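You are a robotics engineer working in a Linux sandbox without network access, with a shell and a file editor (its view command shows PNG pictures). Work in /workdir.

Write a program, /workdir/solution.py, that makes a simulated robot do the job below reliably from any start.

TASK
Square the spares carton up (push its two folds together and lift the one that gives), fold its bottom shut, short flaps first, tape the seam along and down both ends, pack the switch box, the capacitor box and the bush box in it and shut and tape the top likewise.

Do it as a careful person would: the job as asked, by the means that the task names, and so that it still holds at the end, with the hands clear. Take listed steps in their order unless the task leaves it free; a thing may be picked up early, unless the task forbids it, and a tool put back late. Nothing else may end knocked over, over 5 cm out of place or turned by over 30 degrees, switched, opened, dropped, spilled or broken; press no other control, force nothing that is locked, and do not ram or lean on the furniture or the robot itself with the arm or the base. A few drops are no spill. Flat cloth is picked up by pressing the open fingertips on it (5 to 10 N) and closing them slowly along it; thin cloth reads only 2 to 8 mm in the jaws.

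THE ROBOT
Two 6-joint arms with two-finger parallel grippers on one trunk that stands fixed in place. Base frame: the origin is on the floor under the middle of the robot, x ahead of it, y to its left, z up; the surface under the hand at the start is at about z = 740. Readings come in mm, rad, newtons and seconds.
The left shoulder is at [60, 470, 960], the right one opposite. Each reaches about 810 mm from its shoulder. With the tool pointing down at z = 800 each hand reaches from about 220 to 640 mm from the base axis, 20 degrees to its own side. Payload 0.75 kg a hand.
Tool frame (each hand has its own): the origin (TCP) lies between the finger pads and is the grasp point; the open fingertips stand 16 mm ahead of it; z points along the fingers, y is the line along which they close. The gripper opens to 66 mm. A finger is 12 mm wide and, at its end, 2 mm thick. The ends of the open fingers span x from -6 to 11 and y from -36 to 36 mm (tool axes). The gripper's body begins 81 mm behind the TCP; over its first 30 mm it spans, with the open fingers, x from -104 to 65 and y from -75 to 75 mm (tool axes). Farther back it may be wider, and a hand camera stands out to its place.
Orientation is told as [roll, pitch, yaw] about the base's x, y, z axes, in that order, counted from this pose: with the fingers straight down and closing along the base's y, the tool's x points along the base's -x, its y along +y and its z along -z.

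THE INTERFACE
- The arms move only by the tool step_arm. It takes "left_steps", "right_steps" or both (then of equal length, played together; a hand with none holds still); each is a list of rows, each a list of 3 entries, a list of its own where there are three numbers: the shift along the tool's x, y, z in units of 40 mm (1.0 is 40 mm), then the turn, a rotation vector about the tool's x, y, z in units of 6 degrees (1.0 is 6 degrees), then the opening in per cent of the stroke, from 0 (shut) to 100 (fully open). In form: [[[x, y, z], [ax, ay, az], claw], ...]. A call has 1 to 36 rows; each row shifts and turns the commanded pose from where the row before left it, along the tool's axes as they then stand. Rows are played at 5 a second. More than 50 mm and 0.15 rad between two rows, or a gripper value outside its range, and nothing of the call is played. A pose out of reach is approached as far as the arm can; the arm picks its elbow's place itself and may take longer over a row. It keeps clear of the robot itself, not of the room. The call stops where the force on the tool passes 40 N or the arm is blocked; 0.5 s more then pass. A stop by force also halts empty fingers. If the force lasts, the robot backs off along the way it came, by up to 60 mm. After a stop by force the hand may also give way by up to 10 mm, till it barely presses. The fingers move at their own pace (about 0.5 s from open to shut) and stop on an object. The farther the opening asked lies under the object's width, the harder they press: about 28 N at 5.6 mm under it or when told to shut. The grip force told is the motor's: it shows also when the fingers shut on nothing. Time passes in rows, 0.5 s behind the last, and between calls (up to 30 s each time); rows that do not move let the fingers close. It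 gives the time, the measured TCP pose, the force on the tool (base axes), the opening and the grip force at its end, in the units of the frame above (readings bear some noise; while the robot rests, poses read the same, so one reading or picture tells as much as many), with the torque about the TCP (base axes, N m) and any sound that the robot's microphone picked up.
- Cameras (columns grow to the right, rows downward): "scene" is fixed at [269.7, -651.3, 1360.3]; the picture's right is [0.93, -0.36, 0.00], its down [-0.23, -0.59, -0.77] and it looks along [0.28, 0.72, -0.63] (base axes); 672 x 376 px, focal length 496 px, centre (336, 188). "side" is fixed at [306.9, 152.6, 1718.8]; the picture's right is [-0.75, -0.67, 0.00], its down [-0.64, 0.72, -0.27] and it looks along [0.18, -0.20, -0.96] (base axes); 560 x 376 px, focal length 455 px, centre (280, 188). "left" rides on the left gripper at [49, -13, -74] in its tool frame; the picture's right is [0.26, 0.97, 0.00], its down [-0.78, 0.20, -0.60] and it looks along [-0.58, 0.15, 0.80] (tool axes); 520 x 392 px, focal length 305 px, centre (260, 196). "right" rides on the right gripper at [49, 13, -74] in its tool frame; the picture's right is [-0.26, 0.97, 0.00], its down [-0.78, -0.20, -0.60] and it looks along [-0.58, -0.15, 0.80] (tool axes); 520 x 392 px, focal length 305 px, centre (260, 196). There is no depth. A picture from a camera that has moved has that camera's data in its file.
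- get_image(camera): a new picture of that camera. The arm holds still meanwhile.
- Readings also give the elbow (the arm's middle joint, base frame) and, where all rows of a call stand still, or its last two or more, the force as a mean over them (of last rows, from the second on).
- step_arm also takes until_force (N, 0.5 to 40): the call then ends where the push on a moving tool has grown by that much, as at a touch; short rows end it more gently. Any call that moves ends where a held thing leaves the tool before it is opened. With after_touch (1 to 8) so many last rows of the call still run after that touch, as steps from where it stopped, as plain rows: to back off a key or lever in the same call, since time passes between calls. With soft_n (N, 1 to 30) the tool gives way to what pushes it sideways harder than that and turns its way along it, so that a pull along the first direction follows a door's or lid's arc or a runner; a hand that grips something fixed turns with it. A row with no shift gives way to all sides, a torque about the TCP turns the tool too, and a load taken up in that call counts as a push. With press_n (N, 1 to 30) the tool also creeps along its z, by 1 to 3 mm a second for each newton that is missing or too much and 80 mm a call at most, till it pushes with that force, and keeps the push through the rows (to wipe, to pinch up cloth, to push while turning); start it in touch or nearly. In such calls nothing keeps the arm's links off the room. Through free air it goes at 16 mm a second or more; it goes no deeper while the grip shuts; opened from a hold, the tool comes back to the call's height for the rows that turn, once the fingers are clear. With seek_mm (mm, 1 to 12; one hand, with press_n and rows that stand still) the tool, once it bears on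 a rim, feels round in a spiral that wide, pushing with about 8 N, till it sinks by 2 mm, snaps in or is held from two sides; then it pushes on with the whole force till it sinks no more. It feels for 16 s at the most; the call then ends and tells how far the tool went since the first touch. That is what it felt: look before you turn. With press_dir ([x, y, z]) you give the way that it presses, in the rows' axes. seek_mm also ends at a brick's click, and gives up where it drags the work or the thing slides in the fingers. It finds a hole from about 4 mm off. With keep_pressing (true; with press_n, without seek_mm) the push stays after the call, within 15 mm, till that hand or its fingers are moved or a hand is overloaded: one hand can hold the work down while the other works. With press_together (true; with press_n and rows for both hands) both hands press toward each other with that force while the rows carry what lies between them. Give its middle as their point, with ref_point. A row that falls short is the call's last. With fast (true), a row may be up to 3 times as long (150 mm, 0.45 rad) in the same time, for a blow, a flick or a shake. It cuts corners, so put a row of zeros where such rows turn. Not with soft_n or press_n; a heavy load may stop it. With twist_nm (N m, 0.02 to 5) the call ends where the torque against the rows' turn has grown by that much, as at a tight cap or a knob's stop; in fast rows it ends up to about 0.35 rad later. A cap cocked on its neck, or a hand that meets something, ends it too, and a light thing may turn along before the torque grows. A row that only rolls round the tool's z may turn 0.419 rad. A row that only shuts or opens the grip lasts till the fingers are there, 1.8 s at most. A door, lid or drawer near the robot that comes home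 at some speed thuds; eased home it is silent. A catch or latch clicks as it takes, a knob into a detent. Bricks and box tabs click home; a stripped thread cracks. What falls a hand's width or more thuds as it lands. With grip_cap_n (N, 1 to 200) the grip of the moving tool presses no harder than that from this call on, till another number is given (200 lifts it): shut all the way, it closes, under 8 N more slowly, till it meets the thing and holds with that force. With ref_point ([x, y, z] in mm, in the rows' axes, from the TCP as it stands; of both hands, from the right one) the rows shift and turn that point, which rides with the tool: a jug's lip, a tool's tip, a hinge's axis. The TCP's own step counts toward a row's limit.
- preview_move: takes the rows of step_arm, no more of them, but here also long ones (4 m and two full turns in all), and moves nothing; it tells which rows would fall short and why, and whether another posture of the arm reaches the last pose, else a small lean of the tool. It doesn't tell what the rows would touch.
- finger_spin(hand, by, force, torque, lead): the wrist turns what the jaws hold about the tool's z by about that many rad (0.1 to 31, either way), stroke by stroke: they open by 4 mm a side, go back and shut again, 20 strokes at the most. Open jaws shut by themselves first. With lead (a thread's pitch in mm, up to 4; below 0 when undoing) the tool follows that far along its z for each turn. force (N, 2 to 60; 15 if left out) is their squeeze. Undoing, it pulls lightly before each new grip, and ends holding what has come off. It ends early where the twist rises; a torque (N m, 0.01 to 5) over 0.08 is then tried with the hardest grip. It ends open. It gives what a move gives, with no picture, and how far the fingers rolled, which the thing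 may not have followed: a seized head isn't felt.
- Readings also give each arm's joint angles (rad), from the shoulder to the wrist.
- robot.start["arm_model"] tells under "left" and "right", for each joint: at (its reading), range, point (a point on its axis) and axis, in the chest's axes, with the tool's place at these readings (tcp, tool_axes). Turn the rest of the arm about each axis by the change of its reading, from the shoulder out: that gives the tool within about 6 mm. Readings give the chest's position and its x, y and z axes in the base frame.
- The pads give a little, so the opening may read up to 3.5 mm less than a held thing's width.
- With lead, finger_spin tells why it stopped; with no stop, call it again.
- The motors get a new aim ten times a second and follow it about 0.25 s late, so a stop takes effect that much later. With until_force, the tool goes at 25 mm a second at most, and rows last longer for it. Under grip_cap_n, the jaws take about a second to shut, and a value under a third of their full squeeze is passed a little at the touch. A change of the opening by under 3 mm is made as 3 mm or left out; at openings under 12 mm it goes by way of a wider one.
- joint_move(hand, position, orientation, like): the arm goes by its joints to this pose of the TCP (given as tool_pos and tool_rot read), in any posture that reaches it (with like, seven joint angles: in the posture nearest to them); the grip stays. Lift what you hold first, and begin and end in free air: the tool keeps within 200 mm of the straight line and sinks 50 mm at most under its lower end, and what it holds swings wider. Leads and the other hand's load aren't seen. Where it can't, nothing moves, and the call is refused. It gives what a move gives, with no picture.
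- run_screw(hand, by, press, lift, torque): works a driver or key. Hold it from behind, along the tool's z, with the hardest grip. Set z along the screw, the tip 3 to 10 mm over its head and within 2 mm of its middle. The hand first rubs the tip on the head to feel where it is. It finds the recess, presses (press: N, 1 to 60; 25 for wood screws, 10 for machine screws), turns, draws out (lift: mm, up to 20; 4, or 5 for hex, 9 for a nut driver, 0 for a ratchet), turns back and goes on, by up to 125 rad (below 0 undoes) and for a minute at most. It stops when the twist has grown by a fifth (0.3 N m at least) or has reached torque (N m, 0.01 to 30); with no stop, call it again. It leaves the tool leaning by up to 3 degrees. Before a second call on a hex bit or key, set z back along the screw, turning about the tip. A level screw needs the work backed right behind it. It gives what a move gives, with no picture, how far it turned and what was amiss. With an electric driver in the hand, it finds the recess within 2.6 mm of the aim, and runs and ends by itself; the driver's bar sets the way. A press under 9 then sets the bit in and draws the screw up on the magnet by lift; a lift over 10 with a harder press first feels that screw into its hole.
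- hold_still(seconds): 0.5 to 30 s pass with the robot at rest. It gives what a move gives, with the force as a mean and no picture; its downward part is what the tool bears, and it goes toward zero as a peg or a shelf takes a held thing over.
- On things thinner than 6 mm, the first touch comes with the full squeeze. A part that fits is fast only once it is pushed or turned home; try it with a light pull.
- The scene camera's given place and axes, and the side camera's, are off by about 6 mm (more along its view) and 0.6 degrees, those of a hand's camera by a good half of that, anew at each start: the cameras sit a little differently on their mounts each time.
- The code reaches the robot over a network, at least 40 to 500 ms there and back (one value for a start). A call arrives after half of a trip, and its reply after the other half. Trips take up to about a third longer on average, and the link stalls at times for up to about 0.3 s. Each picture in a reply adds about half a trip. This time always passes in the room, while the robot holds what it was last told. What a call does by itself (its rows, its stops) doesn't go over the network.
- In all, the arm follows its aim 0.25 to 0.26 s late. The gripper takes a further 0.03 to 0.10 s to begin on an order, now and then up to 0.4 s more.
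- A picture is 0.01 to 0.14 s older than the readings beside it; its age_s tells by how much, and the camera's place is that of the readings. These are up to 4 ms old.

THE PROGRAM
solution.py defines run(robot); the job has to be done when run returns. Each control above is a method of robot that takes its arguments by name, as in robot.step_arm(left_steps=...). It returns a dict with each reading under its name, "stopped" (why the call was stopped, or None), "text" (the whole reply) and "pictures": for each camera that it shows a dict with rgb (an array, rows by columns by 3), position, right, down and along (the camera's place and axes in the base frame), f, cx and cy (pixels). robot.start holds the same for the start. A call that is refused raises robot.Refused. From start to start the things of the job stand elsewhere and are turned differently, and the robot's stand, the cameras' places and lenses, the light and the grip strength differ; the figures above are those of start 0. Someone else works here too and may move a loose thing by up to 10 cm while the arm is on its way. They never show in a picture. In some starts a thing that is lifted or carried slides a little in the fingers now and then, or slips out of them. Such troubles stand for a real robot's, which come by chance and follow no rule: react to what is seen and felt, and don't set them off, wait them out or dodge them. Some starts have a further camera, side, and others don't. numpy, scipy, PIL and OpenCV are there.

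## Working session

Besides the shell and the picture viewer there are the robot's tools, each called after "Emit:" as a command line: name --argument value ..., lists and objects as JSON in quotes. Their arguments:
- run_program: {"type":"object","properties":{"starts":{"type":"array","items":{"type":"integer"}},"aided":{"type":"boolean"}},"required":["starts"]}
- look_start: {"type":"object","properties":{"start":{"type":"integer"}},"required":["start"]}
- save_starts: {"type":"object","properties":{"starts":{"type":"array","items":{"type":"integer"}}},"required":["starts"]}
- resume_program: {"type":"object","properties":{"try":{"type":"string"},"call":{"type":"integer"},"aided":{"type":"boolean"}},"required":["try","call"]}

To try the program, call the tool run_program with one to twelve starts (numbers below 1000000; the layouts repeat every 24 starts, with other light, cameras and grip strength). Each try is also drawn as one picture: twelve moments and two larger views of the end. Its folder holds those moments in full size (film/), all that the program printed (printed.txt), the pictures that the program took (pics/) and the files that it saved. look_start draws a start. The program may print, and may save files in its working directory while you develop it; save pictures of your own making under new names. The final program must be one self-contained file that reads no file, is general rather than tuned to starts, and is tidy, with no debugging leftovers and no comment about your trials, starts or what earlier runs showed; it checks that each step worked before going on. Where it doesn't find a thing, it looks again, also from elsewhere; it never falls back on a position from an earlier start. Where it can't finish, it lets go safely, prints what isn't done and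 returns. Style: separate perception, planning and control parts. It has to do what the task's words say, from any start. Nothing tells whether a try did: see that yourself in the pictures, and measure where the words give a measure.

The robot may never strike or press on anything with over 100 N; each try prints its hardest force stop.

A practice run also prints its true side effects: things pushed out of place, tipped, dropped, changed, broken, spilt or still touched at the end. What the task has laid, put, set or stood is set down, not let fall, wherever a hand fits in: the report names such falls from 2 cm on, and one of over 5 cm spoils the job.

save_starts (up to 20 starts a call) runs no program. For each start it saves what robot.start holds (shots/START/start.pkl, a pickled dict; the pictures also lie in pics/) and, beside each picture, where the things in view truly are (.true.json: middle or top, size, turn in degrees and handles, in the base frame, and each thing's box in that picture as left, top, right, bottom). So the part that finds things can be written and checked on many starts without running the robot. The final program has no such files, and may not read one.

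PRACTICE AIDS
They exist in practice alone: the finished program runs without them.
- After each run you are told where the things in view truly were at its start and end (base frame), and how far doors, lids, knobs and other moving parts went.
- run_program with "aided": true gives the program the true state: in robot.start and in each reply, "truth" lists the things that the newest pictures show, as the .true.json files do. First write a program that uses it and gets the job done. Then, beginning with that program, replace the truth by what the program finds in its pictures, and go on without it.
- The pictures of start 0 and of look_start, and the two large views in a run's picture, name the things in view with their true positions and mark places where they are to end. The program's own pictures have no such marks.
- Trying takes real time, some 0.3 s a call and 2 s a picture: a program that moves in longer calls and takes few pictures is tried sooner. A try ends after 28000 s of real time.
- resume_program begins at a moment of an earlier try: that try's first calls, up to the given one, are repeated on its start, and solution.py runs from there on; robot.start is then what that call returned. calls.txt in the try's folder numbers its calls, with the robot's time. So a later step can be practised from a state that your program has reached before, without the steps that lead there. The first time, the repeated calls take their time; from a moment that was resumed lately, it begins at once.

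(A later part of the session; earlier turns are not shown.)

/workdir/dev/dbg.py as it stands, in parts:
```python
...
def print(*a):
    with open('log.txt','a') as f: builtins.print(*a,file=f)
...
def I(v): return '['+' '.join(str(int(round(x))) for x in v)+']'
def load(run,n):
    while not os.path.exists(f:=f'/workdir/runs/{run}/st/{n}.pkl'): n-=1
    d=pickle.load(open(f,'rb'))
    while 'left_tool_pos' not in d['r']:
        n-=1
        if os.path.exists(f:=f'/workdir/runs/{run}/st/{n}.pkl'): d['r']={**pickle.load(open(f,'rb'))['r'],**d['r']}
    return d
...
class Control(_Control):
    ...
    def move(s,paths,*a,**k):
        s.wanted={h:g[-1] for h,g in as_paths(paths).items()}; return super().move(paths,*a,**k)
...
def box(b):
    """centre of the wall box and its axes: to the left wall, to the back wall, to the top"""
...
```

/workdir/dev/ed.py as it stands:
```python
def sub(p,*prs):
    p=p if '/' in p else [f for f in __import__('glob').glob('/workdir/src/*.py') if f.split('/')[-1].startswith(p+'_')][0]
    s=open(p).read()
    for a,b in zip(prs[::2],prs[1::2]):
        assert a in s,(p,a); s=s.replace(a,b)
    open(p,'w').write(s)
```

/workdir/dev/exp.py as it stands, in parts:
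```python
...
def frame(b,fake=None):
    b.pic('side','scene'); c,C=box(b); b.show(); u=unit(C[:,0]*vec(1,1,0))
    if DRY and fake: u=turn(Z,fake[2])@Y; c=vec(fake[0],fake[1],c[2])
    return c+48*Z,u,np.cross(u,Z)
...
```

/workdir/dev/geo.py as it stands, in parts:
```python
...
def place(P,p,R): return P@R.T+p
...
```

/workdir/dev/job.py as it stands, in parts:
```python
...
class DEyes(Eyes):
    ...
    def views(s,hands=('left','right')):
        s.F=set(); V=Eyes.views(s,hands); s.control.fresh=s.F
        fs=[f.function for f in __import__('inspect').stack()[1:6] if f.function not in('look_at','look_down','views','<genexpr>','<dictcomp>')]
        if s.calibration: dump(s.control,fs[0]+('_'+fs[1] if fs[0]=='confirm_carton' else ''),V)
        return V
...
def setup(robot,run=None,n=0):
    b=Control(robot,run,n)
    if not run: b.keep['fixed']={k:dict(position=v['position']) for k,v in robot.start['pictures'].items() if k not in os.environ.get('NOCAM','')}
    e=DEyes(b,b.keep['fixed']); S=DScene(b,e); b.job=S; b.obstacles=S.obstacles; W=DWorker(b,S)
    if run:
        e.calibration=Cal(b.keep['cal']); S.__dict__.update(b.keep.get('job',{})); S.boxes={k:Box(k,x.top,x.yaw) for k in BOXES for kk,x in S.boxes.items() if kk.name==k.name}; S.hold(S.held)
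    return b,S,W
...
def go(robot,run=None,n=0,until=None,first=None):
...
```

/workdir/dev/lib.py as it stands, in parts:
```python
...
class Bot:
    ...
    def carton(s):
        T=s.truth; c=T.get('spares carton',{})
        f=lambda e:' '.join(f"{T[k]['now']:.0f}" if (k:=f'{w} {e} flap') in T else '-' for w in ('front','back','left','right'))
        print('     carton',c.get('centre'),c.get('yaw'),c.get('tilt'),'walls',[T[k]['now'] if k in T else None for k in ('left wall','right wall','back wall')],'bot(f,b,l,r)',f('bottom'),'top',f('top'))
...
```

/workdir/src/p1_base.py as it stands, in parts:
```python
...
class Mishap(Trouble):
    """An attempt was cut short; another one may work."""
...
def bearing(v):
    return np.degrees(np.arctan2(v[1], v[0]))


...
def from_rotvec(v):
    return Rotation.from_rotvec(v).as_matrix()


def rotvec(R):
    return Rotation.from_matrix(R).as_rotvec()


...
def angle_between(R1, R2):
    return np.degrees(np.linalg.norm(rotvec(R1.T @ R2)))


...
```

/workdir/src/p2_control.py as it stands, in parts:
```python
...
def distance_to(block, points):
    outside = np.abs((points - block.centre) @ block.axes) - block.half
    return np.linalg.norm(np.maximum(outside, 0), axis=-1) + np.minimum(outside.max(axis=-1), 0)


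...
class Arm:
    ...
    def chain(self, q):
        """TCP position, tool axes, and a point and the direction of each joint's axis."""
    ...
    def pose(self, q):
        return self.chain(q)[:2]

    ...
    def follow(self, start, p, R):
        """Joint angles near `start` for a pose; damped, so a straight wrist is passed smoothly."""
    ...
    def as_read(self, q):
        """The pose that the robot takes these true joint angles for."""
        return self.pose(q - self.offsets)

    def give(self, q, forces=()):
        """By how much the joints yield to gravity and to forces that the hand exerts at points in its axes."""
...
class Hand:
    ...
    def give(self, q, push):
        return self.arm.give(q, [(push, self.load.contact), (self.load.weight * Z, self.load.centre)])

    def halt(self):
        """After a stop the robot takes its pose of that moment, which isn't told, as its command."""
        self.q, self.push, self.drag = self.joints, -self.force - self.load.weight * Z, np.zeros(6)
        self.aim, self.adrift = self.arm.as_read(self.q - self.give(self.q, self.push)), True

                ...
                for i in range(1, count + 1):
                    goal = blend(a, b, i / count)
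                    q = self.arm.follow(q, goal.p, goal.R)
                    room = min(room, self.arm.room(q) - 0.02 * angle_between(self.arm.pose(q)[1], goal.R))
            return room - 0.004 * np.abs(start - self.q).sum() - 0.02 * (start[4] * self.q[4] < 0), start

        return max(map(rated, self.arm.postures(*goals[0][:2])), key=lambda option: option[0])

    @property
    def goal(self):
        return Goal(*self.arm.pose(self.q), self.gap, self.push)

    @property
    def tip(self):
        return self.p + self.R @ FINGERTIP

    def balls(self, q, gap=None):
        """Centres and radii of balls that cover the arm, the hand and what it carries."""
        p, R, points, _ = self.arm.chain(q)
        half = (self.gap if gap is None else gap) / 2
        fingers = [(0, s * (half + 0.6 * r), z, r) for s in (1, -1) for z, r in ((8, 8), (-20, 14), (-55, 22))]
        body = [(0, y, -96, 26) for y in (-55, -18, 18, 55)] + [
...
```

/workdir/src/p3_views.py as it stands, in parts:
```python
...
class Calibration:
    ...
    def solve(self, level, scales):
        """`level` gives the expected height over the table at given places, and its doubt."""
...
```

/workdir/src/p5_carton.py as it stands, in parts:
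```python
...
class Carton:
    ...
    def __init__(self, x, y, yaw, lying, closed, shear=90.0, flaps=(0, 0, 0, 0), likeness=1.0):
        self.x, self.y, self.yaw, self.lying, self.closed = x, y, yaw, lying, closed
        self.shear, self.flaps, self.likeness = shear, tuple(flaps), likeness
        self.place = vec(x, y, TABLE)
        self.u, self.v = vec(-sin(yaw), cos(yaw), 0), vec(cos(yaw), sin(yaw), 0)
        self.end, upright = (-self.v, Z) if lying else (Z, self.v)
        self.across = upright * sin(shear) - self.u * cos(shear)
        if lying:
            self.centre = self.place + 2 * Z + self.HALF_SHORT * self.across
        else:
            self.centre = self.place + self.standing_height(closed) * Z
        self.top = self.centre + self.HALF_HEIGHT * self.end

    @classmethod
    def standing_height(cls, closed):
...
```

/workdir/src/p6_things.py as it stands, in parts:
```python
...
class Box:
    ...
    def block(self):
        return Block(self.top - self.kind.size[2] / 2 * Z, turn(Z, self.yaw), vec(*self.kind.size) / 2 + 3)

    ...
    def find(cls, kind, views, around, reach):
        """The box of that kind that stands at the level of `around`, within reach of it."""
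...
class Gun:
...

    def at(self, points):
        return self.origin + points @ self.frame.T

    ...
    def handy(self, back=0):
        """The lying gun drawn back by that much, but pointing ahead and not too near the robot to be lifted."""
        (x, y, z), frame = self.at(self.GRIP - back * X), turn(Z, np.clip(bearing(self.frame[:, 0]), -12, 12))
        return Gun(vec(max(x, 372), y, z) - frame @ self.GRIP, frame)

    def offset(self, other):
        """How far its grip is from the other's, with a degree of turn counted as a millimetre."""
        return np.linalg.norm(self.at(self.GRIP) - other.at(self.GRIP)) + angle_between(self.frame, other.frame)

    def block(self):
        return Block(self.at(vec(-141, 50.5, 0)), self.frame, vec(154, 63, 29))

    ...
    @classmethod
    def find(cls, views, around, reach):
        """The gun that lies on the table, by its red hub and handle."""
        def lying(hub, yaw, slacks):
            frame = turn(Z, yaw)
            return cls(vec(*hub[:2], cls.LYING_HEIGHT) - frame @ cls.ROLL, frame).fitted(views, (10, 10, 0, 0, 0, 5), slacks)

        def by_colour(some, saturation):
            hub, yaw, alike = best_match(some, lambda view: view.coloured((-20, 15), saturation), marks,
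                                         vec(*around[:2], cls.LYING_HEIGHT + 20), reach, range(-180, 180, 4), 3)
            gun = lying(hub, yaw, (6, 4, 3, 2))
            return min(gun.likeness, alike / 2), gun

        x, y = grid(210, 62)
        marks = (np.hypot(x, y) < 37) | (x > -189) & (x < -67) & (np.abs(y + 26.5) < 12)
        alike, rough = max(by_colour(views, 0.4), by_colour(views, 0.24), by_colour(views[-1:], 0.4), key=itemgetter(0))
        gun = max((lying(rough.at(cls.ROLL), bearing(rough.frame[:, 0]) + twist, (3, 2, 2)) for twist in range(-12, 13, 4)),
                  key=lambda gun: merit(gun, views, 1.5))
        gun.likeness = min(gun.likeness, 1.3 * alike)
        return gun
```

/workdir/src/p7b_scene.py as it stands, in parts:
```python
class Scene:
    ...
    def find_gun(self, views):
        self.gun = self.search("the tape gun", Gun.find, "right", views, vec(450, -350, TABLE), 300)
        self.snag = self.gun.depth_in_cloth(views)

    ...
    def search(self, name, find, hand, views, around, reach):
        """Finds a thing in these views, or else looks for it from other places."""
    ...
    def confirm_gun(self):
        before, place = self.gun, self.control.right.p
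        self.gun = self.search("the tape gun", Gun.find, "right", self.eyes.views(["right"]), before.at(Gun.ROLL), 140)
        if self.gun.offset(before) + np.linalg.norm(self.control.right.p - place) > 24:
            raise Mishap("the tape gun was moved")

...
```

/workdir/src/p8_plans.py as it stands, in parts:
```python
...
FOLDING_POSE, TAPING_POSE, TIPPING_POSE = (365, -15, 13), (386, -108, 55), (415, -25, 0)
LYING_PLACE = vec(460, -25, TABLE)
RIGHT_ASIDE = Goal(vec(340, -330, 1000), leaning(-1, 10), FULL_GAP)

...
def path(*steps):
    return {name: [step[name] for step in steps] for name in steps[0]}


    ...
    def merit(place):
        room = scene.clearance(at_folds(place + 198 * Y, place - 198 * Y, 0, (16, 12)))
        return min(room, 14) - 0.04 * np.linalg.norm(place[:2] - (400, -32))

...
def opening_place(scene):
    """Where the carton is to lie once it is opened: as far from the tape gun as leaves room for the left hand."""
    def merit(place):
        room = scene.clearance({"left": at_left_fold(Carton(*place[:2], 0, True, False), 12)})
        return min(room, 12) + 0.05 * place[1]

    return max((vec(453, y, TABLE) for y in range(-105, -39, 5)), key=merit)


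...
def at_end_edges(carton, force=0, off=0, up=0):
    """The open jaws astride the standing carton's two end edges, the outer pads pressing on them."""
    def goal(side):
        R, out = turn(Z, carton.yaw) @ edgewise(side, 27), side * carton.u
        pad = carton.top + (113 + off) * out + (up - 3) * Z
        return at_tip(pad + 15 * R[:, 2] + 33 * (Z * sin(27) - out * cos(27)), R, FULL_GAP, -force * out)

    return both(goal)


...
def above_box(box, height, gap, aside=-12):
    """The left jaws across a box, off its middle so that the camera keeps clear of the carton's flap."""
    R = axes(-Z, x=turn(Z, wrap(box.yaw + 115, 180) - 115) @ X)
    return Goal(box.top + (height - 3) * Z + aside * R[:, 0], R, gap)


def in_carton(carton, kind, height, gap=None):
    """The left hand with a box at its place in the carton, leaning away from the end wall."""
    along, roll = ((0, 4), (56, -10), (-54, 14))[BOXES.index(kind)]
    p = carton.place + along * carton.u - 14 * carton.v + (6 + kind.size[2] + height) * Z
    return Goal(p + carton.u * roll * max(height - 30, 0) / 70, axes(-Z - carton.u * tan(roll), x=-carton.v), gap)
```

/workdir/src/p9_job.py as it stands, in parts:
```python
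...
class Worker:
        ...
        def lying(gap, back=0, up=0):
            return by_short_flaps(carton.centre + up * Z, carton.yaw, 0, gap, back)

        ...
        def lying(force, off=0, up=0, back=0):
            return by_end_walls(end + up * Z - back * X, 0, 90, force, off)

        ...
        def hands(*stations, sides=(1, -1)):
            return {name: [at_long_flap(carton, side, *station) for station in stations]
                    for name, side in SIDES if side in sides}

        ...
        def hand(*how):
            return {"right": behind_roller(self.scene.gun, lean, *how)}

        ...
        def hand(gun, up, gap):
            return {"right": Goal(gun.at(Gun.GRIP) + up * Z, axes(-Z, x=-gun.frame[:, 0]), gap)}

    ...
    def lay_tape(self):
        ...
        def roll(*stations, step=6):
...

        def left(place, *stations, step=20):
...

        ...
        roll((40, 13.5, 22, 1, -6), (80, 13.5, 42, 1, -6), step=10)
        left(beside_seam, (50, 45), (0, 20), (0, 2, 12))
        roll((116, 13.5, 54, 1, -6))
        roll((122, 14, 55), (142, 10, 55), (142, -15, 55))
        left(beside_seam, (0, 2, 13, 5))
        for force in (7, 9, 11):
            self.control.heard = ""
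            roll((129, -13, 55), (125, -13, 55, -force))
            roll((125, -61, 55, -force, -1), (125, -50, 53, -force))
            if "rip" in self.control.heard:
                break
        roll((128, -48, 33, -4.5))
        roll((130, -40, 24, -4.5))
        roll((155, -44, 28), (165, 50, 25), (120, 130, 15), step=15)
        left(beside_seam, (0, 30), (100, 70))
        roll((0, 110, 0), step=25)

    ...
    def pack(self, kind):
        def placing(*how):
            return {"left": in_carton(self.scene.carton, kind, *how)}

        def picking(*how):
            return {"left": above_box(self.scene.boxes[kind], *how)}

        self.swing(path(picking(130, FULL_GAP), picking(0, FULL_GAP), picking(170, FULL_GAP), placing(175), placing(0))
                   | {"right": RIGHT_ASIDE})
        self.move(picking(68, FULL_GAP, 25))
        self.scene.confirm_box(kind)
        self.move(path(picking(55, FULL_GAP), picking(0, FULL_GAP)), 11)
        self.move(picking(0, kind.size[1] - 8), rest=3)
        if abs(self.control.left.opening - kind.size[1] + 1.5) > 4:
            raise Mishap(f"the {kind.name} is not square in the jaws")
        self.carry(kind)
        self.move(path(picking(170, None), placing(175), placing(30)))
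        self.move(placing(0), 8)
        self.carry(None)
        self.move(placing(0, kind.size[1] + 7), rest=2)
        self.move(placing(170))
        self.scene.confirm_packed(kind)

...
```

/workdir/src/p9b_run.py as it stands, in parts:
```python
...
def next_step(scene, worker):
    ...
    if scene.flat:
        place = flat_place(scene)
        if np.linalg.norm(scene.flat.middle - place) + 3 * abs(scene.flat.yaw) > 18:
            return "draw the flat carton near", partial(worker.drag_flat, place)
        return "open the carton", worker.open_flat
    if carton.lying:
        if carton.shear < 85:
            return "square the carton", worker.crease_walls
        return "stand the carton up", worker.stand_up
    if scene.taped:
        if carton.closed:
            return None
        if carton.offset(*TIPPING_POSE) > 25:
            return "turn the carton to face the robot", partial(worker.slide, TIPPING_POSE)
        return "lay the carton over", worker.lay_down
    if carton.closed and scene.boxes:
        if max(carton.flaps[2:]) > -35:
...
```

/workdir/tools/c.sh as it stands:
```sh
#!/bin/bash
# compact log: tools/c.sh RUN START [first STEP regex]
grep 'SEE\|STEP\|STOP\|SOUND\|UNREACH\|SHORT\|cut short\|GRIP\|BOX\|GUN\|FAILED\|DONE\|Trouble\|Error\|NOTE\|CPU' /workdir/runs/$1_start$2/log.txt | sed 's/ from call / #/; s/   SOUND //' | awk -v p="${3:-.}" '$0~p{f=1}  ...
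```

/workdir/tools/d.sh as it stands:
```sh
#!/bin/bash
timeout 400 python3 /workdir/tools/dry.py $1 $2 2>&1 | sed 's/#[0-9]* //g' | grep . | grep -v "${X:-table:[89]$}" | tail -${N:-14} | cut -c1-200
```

View /workdir/view/a.png

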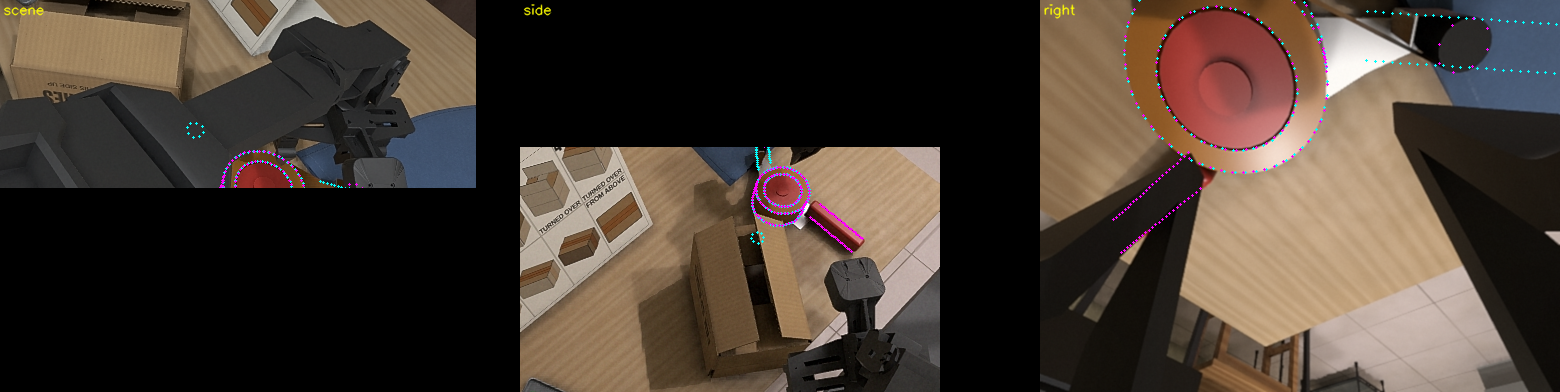

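```bash
cd /workdir/dev; cat > /tmp/e4.py <<'EOF'
from ed import sub
sub('p6','''    def find(cls, views, around, reach):
        """The gun that lies on the table, by its red hub and handle."""''','''    def find(cls, views, around, reach, known=()):
        """The gun that lies on the table, by its red hub and handle, or else about where it was known to lie."""''',
'''        gun = max((lying(rough.at(cls.ROLL), bearing(rough.frame[:, 0]) + twist, (3, 2, 2)) for twist in range(-12, 13, 4)),
                  key=lambda gun: merit(gun, views, 1.5))
''','''        guns = [lying(guess.at(cls.ROLL), guess.yaw + twist, (3, 2, 2))
                for guess in (rough, *known) for twist in range(-12, 13, 4)]
        gun = max(guns, key=lambda found: merit(found, views, 1.5))
''',
'''    def at(self, points):
''','''    @property
    def yaw(self):
        return bearing(self.frame[:, 0])

    def at(self, points):
''','np.clip(bearing(self.frame[:, 0]), -12, 12)','np.clip(self.yaw, -12, 12)')
sub('/workdir/src/p7b_scene.py','''        self.gun = self.search("the tape gun", Gun.find, "right", self.eyes.views(["right"]), before.at(Gun.ROLL), 140)
''','''        self.gun = self.search("the tape gun", partial(Gun.find, known=[before]), "right", self.eyes.views(["right"]),
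                               before.at(Gun.ROLL), 140)
''','''        self.gun = self.search("the tape gun", Gun.find, "right", views, vec(450, -350, TABLE), 300)
''','''        find = partial(Gun.find, known=[self.gun] if self.gun else [])
        self.gun = self.search("the tape gun", find, "right", views, vec(450, -350, TABLE), 300)
''')
sub('p8','range(-105, -39, 5)','range(-105, -64, 5)',
 'pad = carton.top + (113 + off)','pad = carton.crown + (113 + off)',
 '''"""The open jaws astride the standing carton's two end edges, the outer pads pressing on them."""''',
 '''"""The open jaws astride the carton's upper left and right edges, the outer pads pressing on them."""''',
'''def in_carton(''','''def jaw_gap(box, boxes):
    """The widest opening with which the fingers pass between a box and its neighbours."""
    def passes(gap):
        p, R = above_box(box, 0, gap)[:2]
        tips = p + R @ FINGERTIP + np.outer((1, -1), R[:, 1]) * (gap / 2 + 2)
        return all(distance_to(other.block(), tips).min() > 1 for other in boxes if other is not box)

    least = box.kind.size[1] + 8
    return next(filter(passes, np.arange(FULL_GAP, least, -2)), least)


def in_carton(''')
sub('p5','''        self.top = self.centre + self.HALF_HEIGHT * self.end
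''','''        self.top = self.centre + self.HALF_HEIGHT * self.end
        self.crown = self.centre + (self.HALF_SHORT + 1.5) * self.across if lying else self.top
''')
sub('p9','''        self.move(path(picking(55, FULL_GAP), picking(0, FULL_GAP)), 11)
        self.move(picking(0, kind.size[1] - 8), rest=3)
''','''        gap = jaw_gap(self.scene.boxes[kind], self.scene.boxes.values())
        self.move(path(picking(55, gap), picking(0, gap)), 11)
        if self.control.left.p[2] > picking(0, gap)["left"].p[2] + 7:
            raise Mishap("a finger has landed on a box")
        self.move(picking(0, kind.size[1] - 8), rest=3)
''','''            roll((125, -61, 55, -force, -1), (125, -50, 53, -force))
''','''            roll((125, -63, 55, -force, -1))
            roll((125, -50, 53, -force))
''')
sub('/workdir/src/p9b_run.py','''        return "stand the carton up"''','''        pose = np.clip((carton.x, carton.y, carton.yaw), *LYING_RANGE)
        if carton.offset(*pose) > 25:
            return "bring the carton into reach", partial(worker.slide, pose)
        return "stand the carton up"''')
sub('p8','''LYING_PLACE = vec(460, -25, TABLE)
''','''LYING_PLACE, LYING_RANGE = vec(460, -25, TABLE), ((450, -100, -3), (462, -25, 3))
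''')
EOF
PYTHONPATH=. python3 /tmp/e4.py; cat > ../solution.py <<'EOF'
import sys; sys.path.insert(0,'/workdir/dev')
from job import *
def run(robot): go(robot,'081_start18',81,until=lambda n,S:'short flaps' in n)
EOF
cd ..; timeout 300 tools/d.sh 081_start18 81
```

```text
STEP bring the carton into reach from call 81 t148
FAILED   File "/workdir/src/p9b_run.py", line 71, in work_through
  File "/workdir/src/p9_job.py", line 168, in slide
  File "/workdir/src/p8_plans.py", line 98, in at_end_edges
  File "/workdir/src/p8_plans.py", line 11, in both
  File "/workdir/src/p8_plans.py", line 95, in goal
AttributeError: 'Carton' object has no attribute 'crown'
took 0
```

```bash
cd /workdir; sed -i 's/; S.hold(S.held)$/; S.hold(S.held); S.carton=S.carton and S.carton.but()/' dev/job.py; timeout 300 tools/d.sh 081_start18 81
```

```text
STEP bring the carton into reach from call 81 t148
STEP stand the carton up from call 91 t165
STEP fold the short flaps from call 104 t190
took 42
```

Emit:
resume_program --try "081_start18" --call 81 --aided true

```text
start 18: the program ran to its end; ended at 332 s after 112 calls; force stops 1, the hardest at 49 N; side effects: none; picture: runs/082_start18/film.png
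truly, at the start (base frame, mm): switch box middle [529.0, 293.0, 762.0], turned -101.0 degrees; spares carton inside top [399.0, 36.0, 818.0], turned -112.0 degrees; capacitor box middle [364.0, 336.0, 761.0], turned -108.0 degrees; bush box middle [447.0, 315.0, 759.0], turned -105.0 degrees; spares carton back bottom flap middle [302.0, -87.0, 751.0], turned to 0.0 degrees (shut 90.0, open 0.0); spares carton back wall middle [383.0, -119.0, 751.0], turned to 178.0 degrees (shut 90.0, open 0.0); spares tray middle [447.0, 315.0, 746.0], turned -105.0 degrees; spares carton front bottom flap middle [357.0, 52.0, 742.0], turned to 0.0 degrees (shut 90.0, open 0.0); spares carton back top flap middle [463.0, -150.0, 751.0], turned to 0.0 degrees (shut 90.0, open 0.0); spares carton left bottom flap middle [374.0, 84.0, 748.0], turned to 0.0 degrees (shut 90.0, open 0.0); spares carton left wall middle [451.0, 53.0, 748.0], turned to 2.0 degrees (shut 90.0, open 0.0); spares carton front top flap middle [518.0, -11.0, 742.0], turned to 0.0 degrees (shut 90.0, open 0.0); spares carton left top flap middle [527.0, 23.0, 748.0], turned to 0.0 degrees (shut 90.0, open 0.0); leaflet middle [706.0, -72.0, 873.0], turned -98.0 degrees; red tape gun middle [433.0, -399.0, 769.0], turned 2.0 degrees
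truly, at the end (base frame, mm): spares carton middle [469.0, -124.0, 742.0], turned -86.0 degrees; switch box middle [529.0, 293.0, 762.0], turned -101.0 degrees; capacitor box middle [364.0, 336.0, 761.0], turned -108.0 degrees; bush box middle [447.0, 315.0, 759.0], turned -105.0 degrees; spares carton back bottom flap middle [382.0, -128.0, 895.0], turned to 0.0 degrees (shut 90.0, open 0.0); spares carton back wall middle [468.0, -123.0, 895.0], turned to 89.4 degrees (shut 90.0, open 0.0); spares carton right bottom flap middle [394.0, -241.0, 819.0], turned to -0.0 degrees (shut 90.0, open 0.0); spares carton right wall middle [476.0, -235.0, 819.0], turned to 90.6 degrees (shut 90.0, open 0.0); spares carton left wall middle [461.0, -12.0, 819.0], turned to 90.6 degrees (shut 90.0, open 0.0); spares carton left bottom flap middle [379.0, -17.0, 819.0], turned to -0.0 degrees (shut 90.0, open 0.0); spares carton back top flap middle [555.0, -117.0, 895.0], turned to 0.0 degrees (shut 90.0, open 0.0); spares carton left top flap middle [543.0, -6.0, 819.0], turned to -0.0 degrees (shut 90.0, open 0.0); spares carton right top flap middle [558.0, -230.0, 819.0], turned to 0.1 degrees (shut 90.0, open 0.0); spares tray middle [447.0, 315.0, 746.0], turned -105.0 degrees; spares carton front bottom flap middle [382.0, -130.0, 742.0], turned to 0.6 degrees (shut 90.0, open 0.0); red tape gun middle [433.0, -399.0, 769.0], turned 2.0 degrees
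truly, parts that move: spares carton back bottom flap turns from 90 (shut) to 0 (open) degrees: 0 at the start, 0 to 0 on the way, 0 at the end; spares carton back wall turns from 90 (shut) to 0 (open) degrees: 178 at the start, 45 to 178 on the way, 89.4 at the end; spares carton front bottom flap turns from 90 (shut) to 0 (open) degrees: 0 at the start, 0 to 0.6 on the way, 0.6 at the end; spares carton back top flap turns from 90 (shut) to 0 (open) degrees: 0 at the start, 0 to 0 on the way, 0 at the end; spares carton left bottom flap turns from 90 (shut) to 0 (open) degrees: 0 at the start, 0 to 0 on the way, -0 at the end; spares carton left wall turns from 90 (shut) to 0 (open) degrees: 2 at the start, 2 to 135 on the way, 90.6 at the end; spares carton front top flap turns from 90 (shut) to 0 (open) degrees: 0 at the start, 0 to 0.4 on the way, -0 at the end; spares carton left top flap turns from 90 (shut) to 0 (open) degrees: 0 at the start, 0 to 0 on the way, -0 at the end
```

```bash
cd /workdir; tools/c.sh 082 18
```

```text
STEP bring the carton into reach #81 t148
SEE [450 -130] yaw 0.8 lying sh 90.1 [0 0 0 0]   L0.19 err [-2 1 0 0] [0 0 0 0]
STEP bring the carton into reach #95 t168
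SEE [450 -145] yaw 1.7 lying sh 91.7 [0 0 0 0]   L0.19 err [-2 -3 -1 1] [0 0 0 0]
STEP bring the carton into reach #109 t192
SEE [451 -139] yaw 2.9 lying sh 91.6 [0 0 0 0]   L0.19 err [-2 -3 0 1] [0 0 0 0]
STEP bring the carton into reach #123 t216
SEE [453 -131] yaw 4.2 lying sh 91.8 [0 0 0 0]   L0.18 err [-2 -3 0 1] [0 0 0 0]
STEP bring the carton into reach #137 t239
SEE [455 -130] yaw 4.1 lying sh 91.8 [0 0 0 0]   L0.18 err [-2 -3 0 1] [0 0 0 0]
STEP bring the carton into reach #151 t262
SEE [458 -130] yaw 3.9 lying sh 91.7 [0 0 0 0]   L0.18 err [-2 -3 0 1] [0 0 0 0]
STEP bring the carton into reach #165 t284
SEE [459 -129] yaw 3.9 lying sh 91.7 [0 0 0 0]   L0.18 err [-2 -3 -1 1] [0 0 0 0]
STEP bring the carton into reach #179 t308
SEE [459 -126] yaw 3.9 lying sh 91.5 [0 0 0 0]   L0.18 err [-2 -2 -1 1] [0 0 0 0]
STEP bring the carton into reach #193 t332
FAILED Traceback (most recent call last):
    work_through(S,W); print('DONE',f"t{b.r['t']:.0f}")
    raise Trouble(f"could not {name}")
dbg.Trouble: could not bring the carton into reach
CPU 70 MB 290
```

```bash
cd /workdir; sed -n '1,32p' runs/082_start18/log.txt | grep "^#" | cut -c1-150;  sed -n '/#109/,/SEE/p' runs/082_start18/log.txt | grep "^#" | cut -c1-150
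```

```text
#82 152s |l [364 -49 952] e[-4 0 -10] F[-4 6 -1] |r [369 -245 961] e[0 0 0] F[-1 1 2] || [370 -151 819] y0 w[100 1 0] a91 B[1 0 0 -] T[0 0 0 0]
#87 157s |l [365 -52 901] e[-3 -1 -8] F[1 -1 2] |r [369 -246 909] e[1 -1 0] F[0 0 1] || [370 -151 819] y0 w[100 1 0] a91 B[1 0 0 -0] T[0 0 0 0]
#88 159s |l [366 -59 900] e[-2 5 -10] F[-2 13 2] |r [373 -240 908] e[4 -8 -2] F[-2 -11 0] || [373 -151 819] y1 w[100 1 0] a91 B[1 0 0 -0] T[0 0 0 0]
#89 162s |l [446 -12 895] e[-4 4 -14] F[-4 12 -2] |r [453 -190 909] e[3 -7 0] F[-4 -10 1] || [453 -116 819] y1 w[100 2 -1] a103 B[1 0 0 -0] T[0 0 0 0]
#90 165s |l [446 -3 944] e[-4 -1 -15] F[0 0 -2] |r [450 -198 959] e[0 0 0] F[0 0 -2] || [452 -132 819] y1 w[100 1 0] a91 B[1 0 0 -0] T[0 0 0 0]
#91 168s |l [419 168 1015] e[-1 -1 -10] F[4 -3 0] |r [338 -247 1043] e[1 -1 0] F[3 2 1] || [452 -132 819] y1 w[100 1 0] a91 B[1 0 0 -0] T[- 0 0 0]
#96 177s |l [445 -32 951] e[-3 0 -10] F[-7 6 -1] |r [451 -228 963] e[0 0 1] F[-3 -2 0] || [452 -132 819] y1 w[100 1 0] a91 B[1 0 0 -0] T[0 0 0 0]
#101 182s |l [446 -32 894] e[-3 0 -15] F[3 -3 1] |r [453 -227 911] e[1 0 1] F[0 0 1] || [452 -132 819] y1 w[100 1 0] a91 B[1 0 0 -0] T[0 0 0 0]
#102 184s |l [449 -40 899] e[1 6 -10] F[1 9 -1] |r [454 -220 909] e[3 -6 0] F[-4 -10 -1] || [455 -139 819] y1 w[100 1 0] a98 B[1 0 0 -0] T[0 0 0 0]
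#103 186s |l [444 -13 890] e[-5 3 -19] F[6 2 -1] |r [455 -189 910] e[4 -5 1] F[-3 -10 0] || [453 -122 818] y2 w[100 4 0] a108 B[1 0 0 -0] T[-0 0 0 0]
#104 189s |l [445 -2 946] e[-3 0 -14] F[1 -2 -1] |r [451 -198 960] e[0 -1 0] F[-1 1 -2] || [452 -142 819] y2 w[100 4 0] a91 B[1 0 0 -0] T[0 0 0 0]
#105 192s |l [418 168 1015] e[-2 -1 -11] F[4 -2 1] |r [337 -246 1044] e[0 0 1] F[2 2 1] || [452 -142 819] y2 w[100 4 0] a91 B[1 0 0 -0] T[- 0 0 0]
#110 201s |l [443 -42 951] e[-4 0 -10] F[-6 7 -1] |r [453 -239 963] e[0 0 1] F[-3 -2 0] || [452 -142 819] y2 w[100 4 0] a91 B[1 0 0 -0] T[0 0 0 0]
#115 206s |l [443 -44 894] e[-4 0 -16] F[6 -7 -1] |r [454 -239 911] e[1 -1 2] F[-1 0 1] || [452 -143 819] y2 w[100 4 0] a90 B[1 0 0 -0] T[0 0 0 0]
#116 208s |l [447 -51 900] e[-1 5 -10] F[-7 16 1] |r [456 -232 909] e[3 -7 -1] F[-3 -11 0] || [456 -143 819] y2 w[100 4 0] a91 B[1 0 0 -0] T[0 0 0 0]
#117 210s |l [444 -8 891] e[-4 3 -19] F[6 1 -1] |r [455 -185 910] e[3 -5 1] F[-4 -10 0] || [455 -117 818] y3 w[100 5 0] a108 B[1 0 0 -0] T[-0 0 0 0]
#118 212s |l [445 3 946] e[-3 0 -14] F[2 -2 -2] |r [452 -193 959] e[-1 0 0] F[1 1 -2] || [453 -137 819] y3 w[100 6 0] a91 B[1 0 0 -0] T[-0 0 0 0]
#119 216s |l [419 170 1016] e[-2 -1 -10] F[4 -3 1] |r [338 -244 1045] e[0 -1 2] F[2 1 0] || [453 -137 819] y3 w[100 6 0] a91 B[1 0 0 -0] T[- 0 0 0]
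#124 224s |l [442 -37 951] e[-4 0 -11] F[-4 5 -1] |r [456 -232 963] e[0 0 2] F[-3 -1 -1] || [453 -137 819] y3 w[100 6 0] a91 B[1 0 0 -0] T[-0 0 0 0]
#129 229s |l [442 -38 896] e[-4 0 -13] F[2 -2 1] |r [456 -233 911] e[0 -1 2] F[0 1 2] || [453 -137 819] y3 w[100 6 0] a91 B[1 0 0 -0] T[-0 0 0 0]
#130 231s |l [447 -45 899] e[1 5 -10] F[0 9 2] |r [459 -225 910] e[4 -6 0] F[-4 -10 0] || [458 -137 819] y3 w[100 6 0] a91 B[1 0 0 -0] T[0 0 0 0]
```

```bash
cd /workdir; sed -n '/^#72/,/^#82/p' runs/081_start18/log.txt | grep "^#\|STOPPED" | cut -c1-220 | sed 's/||.*//'; echo; grep "^#" runs/081_start4/log.txt | awk -F'[# ]' '$2>=187 && $2<=208' | grep "|l" | sed 's/||.*//'; echo;  grep "^#" runs/081_start4/log.txt | awk -F'[# ]' '$2>=236 && $2<=256' | grep "|l" | sed 's/||.*//'
```

```text
#72 134s |r [447 -87 891] e[-5 1 -16] F[-1 -5 6] 
#73 137s |l [450 220 904] e[-1 0 -3] F[1 -1 -2] 
   STOPPED stopped in row 15 (right hand): the force on the tool passed its limit at 49 N (the readings are from after the stop); the commanded pose is now the measured one
#74 140s |r [449 -31 871] e[-3 -23 3] F[-4 -4 0] 
#75 142s |l [451 220 902] e[0 0 -2] F[-2 0 2] |r [447 -33 868] e[-2 -1 -3] F[4 4 7] 
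#76 145s |l [448 227 974] e[-3 -1 -11] F[0 0 -3] |r [385 -98 877] e[-62 -66 -98] F[6 6 24] 
#77 148s |l [425 140 1031] e[-2 0 -12] F[-4 3 -1] |r [339 -185 1036] e[0 2 -7] F[2 3 2] 
#82 162s |l [210 -36 945] e[-4 0 -7] F[0 1 1] |r [216 -260 951] e[1 0 -1] F[0 1 0] 

#187 449s |l [222 -24 1086] e[-1 -1 -2] F[-1 0 0] |r [150 -242 1064] e[1 -4 -6] F[2 0 -1] 
#201 475s |l [325 -60 1012] e[2 2 2] F[0 -1 1] 
#206 481s |l [324 -63 929] e[2 -1 2] F[-2 1 20] 

#237 573s |l [151 24 1071] e[1 3 0] F[1 -5 1] |r [476 -365 1069] e[3 -1 -1] F[-2 0 -2] 
#242 582s |l [307 -51 976] e[0 2 0] F[-1 5 -1] |r [469 -165 978] e[2 2 1] F[-6 -4 -2] 
#247 587s |l [309 -53 926] e[1 0 2] F[0 -1 2] |r [470 -165 926] e[3 1 2] F[0 -1 0] 
#248 589s |l [315 -60 924] e[-4 1 0] F[-9 10 0] |r [464 -162 921] e[8 -3 -3] F[12 -2 1] 
#249 594s |l [417 63 925] e[2 4 1] F[-5 12 1] |r [424 -118 922] e[9 -9 -3] F[5 -6 1] 
#250 596s |l [414 73 971] e[-1 0 -3] F[0 0 -3] |r [418 -125 972] e[3 -2 -2] F[1 0 -2] 
#251 600s |l [388 247 1069] e[3 3 -1] F[4 -2 1] |r [259 -245 1068] e[4 -3 -2] F[1 1 0] 
#256 609s |l [367 138 902] e[0 -2 -1] F[-2 1 1] |r [381 -199 900] e[5 -1 -2] F[-2 0 1] 
```

```bash
cd /workdir; cat > /tmp/e.py <<'EOF'
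import re,glob,numpy as np
out=[]
for f in sorted(glob.glob('runs/078_start*/log.txt')+glob.glob('runs/081_start*/log.txt')):
    E={'l':[[],[]],'r':[[],[]]}
    for l in open(f):
        if 'STOPPED' in l or 'SHORT' in l: break
        if l[0]!='#': continue
        n=int(l[1:].split()[0])
        for h,e,F in re.findall(r'\|([lr]) \[[^\]]*\] e\[([^\]]*)\] F\[([^\]]*)\]',l):
            e,F=np.array(e.split(),float),np.array(F.split(),float)
            if np.linalg.norm(F)<8: E[h][n>30].append(e)
    row=[np.mean(E[h][k],0) for h in 'lr' for k in (0,1)]; out.append(row)
    print(f.split('/')[1].ljust(12),*[np.round(x).astype(int) for x in row])
o=np.array(out)
for i in (0,2): print('sd work',o[:,i+1].std(0).round(1),'mean',o[:,i+1].mean(0).round(1),'sd work-survey',(o[:,i+1]-o[:,i]).std(0).round(1),'mean',(o[:,i+1]-o[:,i]).mean(0).round(1))
EOF
python3 /tmp/e.py; python3 - <<'EOF'
import pickle,sys
sys.path.insert(0,'/workdir/dev')
from dbg import *
import builtins
for n in (73,74,75,76):
    r=pickle.load(open(f'/workdir/runs/081_start18/st/{n}.pkl','rb'))['r']; builtins.print(n,r['left_tool_pos'],r['text'][:260].replace('\n',' / '))
EOF
```

```text
078_start0   [ 0  1 -1] [ 0  1 -1] [ 0  0 -2] [ 0  0 -3]
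078_start2   [-1  0 -1] [1 1 0] [ 1 -2 -2] [ 0 -1 -2]
078_start22  [ 0  1 -2] [ 0  0 -1] [ 1 -1 -3] [ 1  0 -2]
078_start3   [-1  0  0] [ 0  0 -2] [ 1  0 -2] [-1  2 -4]
078_start31  [ 0  1 -2] [-1 -1 -2] [ 0  0 -3] [ 1  1 -4]
078_start35  [ 0  1 -1] [ 0  1 -1] [ 1  0 -2] [ 0  0 -3]
078_start5   [0 1 0] [-1  0  0] [ 1  0 -2] [ 0  0 -3]
078_start8   [-1  1 -2] [-2  2 -1] [ 1  0 -4] [ 2  1 -4]
081_start10  [-1  1  0] [ 0  0 -2] [ 0  0 -2] [ 1  2 -2]
081_start12  [-1  1 -2] [-2  0 -2] [ 0  0 -2] [ 2  0 -1]
081_start13  [-1  1 -1] [-1  1 -1] [ 2  1 -3] [ 2  1 -5]
081_start14  [ 0  0 -2] [-1  1 -2] [ 2  1 -3] [ 2  1 -4]
081_start15  [0 0 0] [ 0  0 -3] [ 1  0 -3] [ 0  1 -5]
081_start17  [-1  0 -1] [ 0  1 -2] [ 1 -1 -2] [-1  0 -2]
081_start18  [ 0  0 -1] [-1  0 -1] [ 1 -1 -3] [ 1  0 -3]
081_start4   [ 0  1 -1] [ 0  0 -1] [ 2  0 -3] [ 1  1 -4]
sd work [0.8 0.6 0.7] mean [-0.5  0.4 -1.4] sd work-survey [0.8 0.7 0.9] mean [-0.2 -0.3 -0.4]
sd work [1.  0.8 1.1] mean [ 0.7  0.6 -3.2] sd work-survey [0.9 0.7 0.9] mean [-0.2  0.8 -0.6]
73 [460.9, 220.0, 911.2] t: 136.8 / left_tool_pos: [460.9, 220.0, 911.2] / left_tool_rot: [-0.562, -0.014, 0.054] / left_contact_force: [1.1, -0.7, -1.6] / left_wrist_torque: [0.0, -0.05, 0.01] / left_opening: 0.0 / left_grasp_force: 24.5 / left_joint angles: [0.351, 0.335, 0.0, 1.735, 0.651, 0.93,
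74 [461.6, 220.1, 912.0] t: 140.4 / left_tool_pos: [461.6, 220.1, 912.0] / left_tool_rot: [-0.562, -0.017, 0.054] / left_contact_force: [-1.3, 0.4, 0.3] / left_wrist_torque: [0.0, 0.0, 0.01] / left_opening: 0.0 / left_grasp_force: 24.6 / left_joint angles: [0.351, 0.335, 0.0, 1.733, 0.651, 0.93, 0.
75 [461.3, 220.1, 909.6] t: 141.8 / left_tool_pos: [461.3, 220.1, 909.6] / left_tool_rot: [-0.56, -0.012, 0.054] / left_contact_force: [-1.9, 0.5, 1.8] / left_mean force: [-1.81, 0.85, 0.58] / left_wrist_torque: [-0.05, -0.02, -0.03] / left_opening: 12.1 / left_grasp_force: 0.1 / left_joint angles: [
76 [456.4, 225.2, 981.4] t: 144.7 / left_tool_pos: [456.4, 225.2, 981.4] / left_tool_rot: [-0.56, 0.004, 0.038] / left_contact_force: [0.2, -0.4, -2.7] / left_wrist_torque: [-0.04, 0.0, 0.0] / left_opening: 12.1 / left_grasp_force: 0.1 / left_joint angles: [0.339, 0.241, 0.0, 1.621, 0.579, 1.127, 0
```

```bash
cd /workdir/dev; cat > /tmp/e5.py <<'EOF'
from ed import sub
sub('p2','''        q, damping = start, 100.0
        for _ in range(4):
            at, tool, points, directions = self.chain(q)
            J = np.vstack([np.cross(directions, at - points).T, 100 * directions.T])
            error = np.r_[p - at, 100 * rotvec(R @ tool.T)]
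            step = np.linalg.solve(J.T @ J + damping * np.eye(6), J.T @ error - damping * (q - start))
            low, high = self.LIMITS.T + self.offsets
            q = np.clip(q + step * min(1, 0.4 / (np.abs(step).max() + 1e-9)), low + 0.03, high - 0.03)
            q[2] = max(q[2], 0.4)
        return q
''','''        low, high = self.LIMITS.T + self.offsets + [[0.03], [-0.03]]
        q, low[2] = start, 0.4
        for _ in range(4):
            at, tool, points, directions = self.chain(q)
            J = np.vstack([np.cross(directions, at - points).T, 100 * directions.T])
            error, damping = np.r_[p - at, 100 * rotvec(R @ tool.T)], np.full(6, 100.0)
            pull = J.T @ error - damping * (q - start)
            step = np.linalg.solve(J.T @ J + np.diag(damping), pull)
            barred = (q <= low) & (step < 0) | (q >= high) & (step > 0)
            if barred.any():
                step = np.linalg.solve(J.T @ J + np.diag(damping + 1e9 * barred), pull)
            q = np.clip(q + step * min(1, 0.4 / (np.abs(step).max() + 1e-9)), low, high)
        return q
''',
'self.gap, self.load, self.adrift = FULL_GAP, Load(), False','self.gap, self.load, self.rests = FULL_GAP, Load(), np.inf',
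'''        self.aim, self.adrift = self.arm.as_read(self.q - self.give(self.q, self.push)), True
''','''        self.aim = self.arm.as_read(self.q - self.give(self.q, self.push))
''',
'''        """At rest in free air, a wide miss is the error of the assumed command. Tells if the hand is in place."""
        p, R = self.arm.pose(self.q)
        there = np.linalg.norm(self.p - p) < 14 and np.abs(self.joints - self.q).max() < 0.3
        if self.adrift or not there:
            self.aim, self.adrift = (self.aim[0] + self.p - p, self.R @ R.T @ self.aim[1]), False
            self.q = self.joints
        return there
''','''        """Tells if the hand, at rest in free air, is in place.

        The mean miss of the first rests after a stop or a wide miss is the error of the assumed command."""
        p, R = self.arm.pose(self.q)
        there = np.linalg.norm(self.p - p) < 14 and np.abs(self.joints - self.q).max() < 0.3
        self.rests = self.rests + 1 if there else 1
        if self.rests < 5:
            spin = from_rotvec(rotvec(self.R @ R.T) / self.rests)
            self.aim = self.aim[0] + (self.p - p) / self.rests, spin @ self.aim[1]
            self.q = self.q + (self.joints - self.q) / self.rests
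        return there
''',
'''                for name in plan:
                    self.hands[name].halt()
''','''                for name, hand in self.hands.items():
                    hand.rests = 0
                    if name in plan:
                        hand.halt()
''')
EOF
PYTHONPATH=. python3 /tmp/e5.py; cat > ../solution.py <<'EOF'
import sys; sys.path.insert(0,'/workdir/dev')
from job import *
def first(b,S,W):
    for h in b.hands.values(): h.rests=0
def run(robot): go(robot,'081_start18',81,first=first,until=lambda n,S:'short flaps' in n)
EOF
cd ..; cat > /tmp/r.py <<'EOF'
import sys; sys.path.insert(0,'/workdir/dev')
from dbg import *
import builtins; print=builtins.print
d=pickle.load(open('/workdir/runs/081_start18/st/75.pkl','rb')); h=d['hands']['right']; a=Arm(-1); a.offsets=h['offsets']; q=h['q']; p,R=a.pose(q)
for k in range(1,10):
    g=p-15*R[:,2]*min(k,1)+k*11*Z; q=a.follow(q,g,R); pp,RR=a.pose(q); print(I(pp-g),round(angle_between(R,RR)),end=' ')
EOF
cd /tmp; python3 /tmp/r.py
```

```text
[-1 -1 0] 1 [-1 -1 0] 2 [-1 -2 -1] 3 [-2 -2 -1] 3 [-2 -3 -1] 4 [-3 -3 -1] 5 [-3 -4 -2] 5 [-4 -4 -2] 6 [-4 -5 -2] 7 
```

Emit:
resume_program --try "081_start18" --call 81 --aided true

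```text
start 18: the program ran to its end; ended at 200 s after 31 calls; force stops 0; side effects: none; picture: runs/083_start18/film.png
truly, at the start (base frame, mm): switch box middle [529.0, 293.0, 762.0], turned -101.0 degrees; spares carton inside top [399.0, 36.0, 818.0], turned -112.0 degrees; capacitor box middle [364.0, 336.0, 761.0], turned -108.0 degrees; bush box middle [447.0, 315.0, 759.0], turned -105.0 degrees; spares carton back bottom flap middle [302.0, -87.0, 751.0], turned to 0.0 degrees (shut 90.0, open 0.0); spares carton back wall middle [383.0, -119.0, 751.0], turned to 178.0 degrees (shut 90.0, open 0.0); spares tray middle [447.0, 315.0, 746.0], turned -105.0 degrees; spares carton front bottom flap middle [357.0, 52.0, 742.0], turned to 0.0 degrees (shut 90.0, open 0.0); spares carton back top flap middle [463.0, -150.0, 751.0], turned to 0.0 degrees (shut 90.0, open 0.0); spares carton left bottom flap middle [374.0, 84.0, 748.0], turned to 0.0 degrees (shut 90.0, open 0.0); spares carton left wall middle [451.0, 53.0, 748.0], turned to 2.0 degrees (shut 90.0, open 0.0); spares carton front top flap middle [518.0, -11.0, 742.0], turned to 0.0 degrees (shut 90.0, open 0.0); spares carton left top flap middle [527.0, 23.0, 748.0], turned to 0.0 degrees (shut 90.0, open 0.0); leaflet middle [706.0, -72.0, 873.0], turned -98.0 degrees; red tape gun middle [433.0, -399.0, 769.0], turned 2.0 degrees
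truly, at the end (base frame, mm): spares carton middle [296.0, -33.0, 864.0], turned -77.0 degrees; switch box middle [529.0, 293.0, 762.0], turned -101.0 degrees; spares carton inside top [371.0, -15.0, 906.0], turned -77.0 degrees; capacitor box middle [364.0, 336.0, 761.0], turned -108.0 degrees; bush box middle [447.0, 315.0, 759.0], turned -105.0 degrees; spares carton front bottom flap middle [297.0, -33.0, 950.0], turned to 0.6 degrees (shut 90.0, open 0.0); spares carton right bottom flap middle [397.0, -124.0, 946.0], turned to -0.2 degrees (shut 90.0, open 0.0); spares carton left bottom flap middle [345.0, 94.0, 946.0], turned to -0.3 degrees (shut 90.0, open 0.0); spares carton right wall middle [397.0, -124.0, 864.0], turned to 90.0 degrees (shut 90.0, open 0.0); spares carton left wall middle [345.0, 94.0, 864.0], turned to 90.0 degrees (shut 90.0, open 0.0); spares carton back bottom flap middle [446.0, 3.0, 950.0], turned to 0.0 degrees (shut 90.0, open 0.0); spares carton back wall middle [446.0, 3.0, 864.0], turned to 90.0 degrees (shut 90.0, open 0.0); spares carton left top flap middle [345.0, 94.0, 782.0], turned to 0.0 degrees (shut 90.0, open 0.0); spares carton right top flap middle [397.0, -124.0, 782.0], turned to 0.1 degrees (shut 90.0, open 0.0); spares carton front top flap middle [296.0, -33.0, 778.0], turned to 0.4 degrees (shut 90.0, open 0.0); spares carton back top flap middle [446.0, 3.0, 778.0], turned to 0.2 degrees (shut 90.0, open 0.0)
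truly, parts that move: spares carton back bottom flap turns from 90 (shut) to 0 (open) degrees: 0 at the start, 0 to 0 on the way, 0 at the end; spares carton back wall turns from 90 (shut) to 0 (open) degrees: 178 at the start, 87.2 to 178 on the way, 90 at the end; spares carton front bottom flap turns from 90 (shut) to 0 (open) degrees: 0 at the start, 0 to 0.6 on the way, 0.6 at the end; spares carton back top flap turns from 90 (shut) to 0 (open) degrees: 0 at the start, 0 to 0.2 on the way, 0.2 at the end; spares carton left bottom flap turns from 90 (shut) to 0 (open) degrees: 0 at the start, -0.3 to 1.5 on the way, -0.3 at the end; spares carton left wall turns from 90 (shut) to 0 (open) degrees: 2 at the start, 2 to 92.8 on the way, 90 at the end; spares carton front top flap turns from 90 (shut) to 0 (open) degrees: 0 at the start, 0 to 0.4 on the way, 0.4 at the end; spares carton left top flap turns from 90 (shut) to 0 (open) degrees: 0 at the start, 0 to 0 on the way, 0 at the end
```

```bash
cd /workdir; tools/c.sh 083 18;  sed -n '1,22p' runs/083_start18/log.txt | grep "^#" | cut -c1-130
```

```text
STEP bring the carton into reach #81 t148
SEE [451 -107] yaw 0.6 lying sh 89.9 [0 0 0 0]   L0.19 err [-2 1 0 -1] [0 0 0 0]
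STEP stand the carton up #95 t169
SEE [363 -16] yaw 13.1 up sh 90.5 [-1 0 -1 1]   L0.20 err [0 0 0 1] [-1 0 -1 0]
STEP fold the short flaps #112 t200
CPU 20 MB 290
#82 152s |l [364 -50 953] e[-4 0 -8] F[-4 5 -1] |r [368 -246 961] e[0 0 0] F[0 0 2] || [370 -151 819] y0 w[100 1 0] a91 B[1 0 0 -0
#87 158s |l [369 -52 910] e[1 -2 0] F[0 0 1] |r [368 -245 909] e[0 0 0] F[0 1 2] || [370 -151 819] y0 w[100 1 0] a91 B[1 0 0 -0] T
#88 160s |l [375 -58 908] e[7 6 -1] F[-4 16 2] |r [372 -239 908] e[4 -7 -1] F[-3 -14 1] || [374 -151 819] y0 w[100 1 -1] a90 B[1 0
#89 163s |l [453 -12 907] e[3 4 -2] F[-5 14 -1] |r [454 -193 909] e[4 -9 0] F[-3 -10 -1] || [454 -107 820] y1 w[100 2 0] a93 B[1 0
#90 165s |l [451 -2 954] e[1 0 -5] F[0 0 -3] |r [450 -199 959] e[0 -1 0] F[0 0 -3] || [453 -109 819] y1 w[100 1 0] a91 B[1 0 0 -0]
#91 169s |l [421 168 1022] e[1 -1 -4] F[3 -3 0] |r [339 -248 1044] e[2 -2 1] F[2 1 1] || [453 -109 819] y1 w[100 1 0] a91 B[1 0 0 
#96 178s |l [296 1 951] e[0 -1 -1] F[0 -2 1] |r [299 -220 951] e[0 0 -1] F[1 1 1] || [453 -109 819] y1 w[100 1 0] a91 B[1 0 0 -0] 
#97 180s |l [296 1 863] e[0 -2 1] F[-1 4 2] |r [299 -218 862] e[0 3 0] F[0 -2 2] || [453 -109 819] y1 w[100 1 0] a91 B[1 0 0 -0] T
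#102 185s |l [362 3 849] e[2 0 1] F[-1 5 3] |r [363 -218 849] e[0 2 1] F[-1 -1 2] || [453 -109 819] y1 w[100 1 0] a91 B[1 0 0 -0] 
#103 186s |l [363 3 849] e[3 0 0] F[-1 4 2] o2 |r [363 -220 849] e[1 0 0] F[-1 -2 2] o2 || [454 -109 819] y1 w[100 1 0] a90 B[1 0 
#104 192s |l [369 101 992] e[0 0 1] F[-4 4 -1] o2 |r [419 -117 994] e[0 0 3] F[-6 -4 -2] o2 || [362 -17 905] y14 w[0 0 -100] a90 B
#105 194s |l [370 102 952] e[1 1 1] F[1 1 2] o2 |r [421 -116 952] e[1 1 0] F[2 3 3] o2 || [363 -16 865] y14 w[0 1 -100] a90 B[1 0 
#106 196s |l [369 103 952] e[0 2 -2] F[-4 5 0] |r [420 -118 952] e[1 -1 -1] F[-1 -1 -2] || [363 -16 864] y14 w[0 0 -100] a90 B[1 0
#107 197s |l [371 102 1022] e[2 2 1] F[-2 2 -2] |r [420 -119 1025] e[1 -2 3] F[-5 -5 -2] || [363 -16 864] y14 w[0 0 -100] a90 B[1 
#108 200s |l [205 202 1070] e[1 0 0] F[2 -3 2] |r [252 -162 1089] e[0 -1 1] F[2 2 2] || [363 -16 864] y14 w[0 0 -100] a90 B[1 0 -0
```

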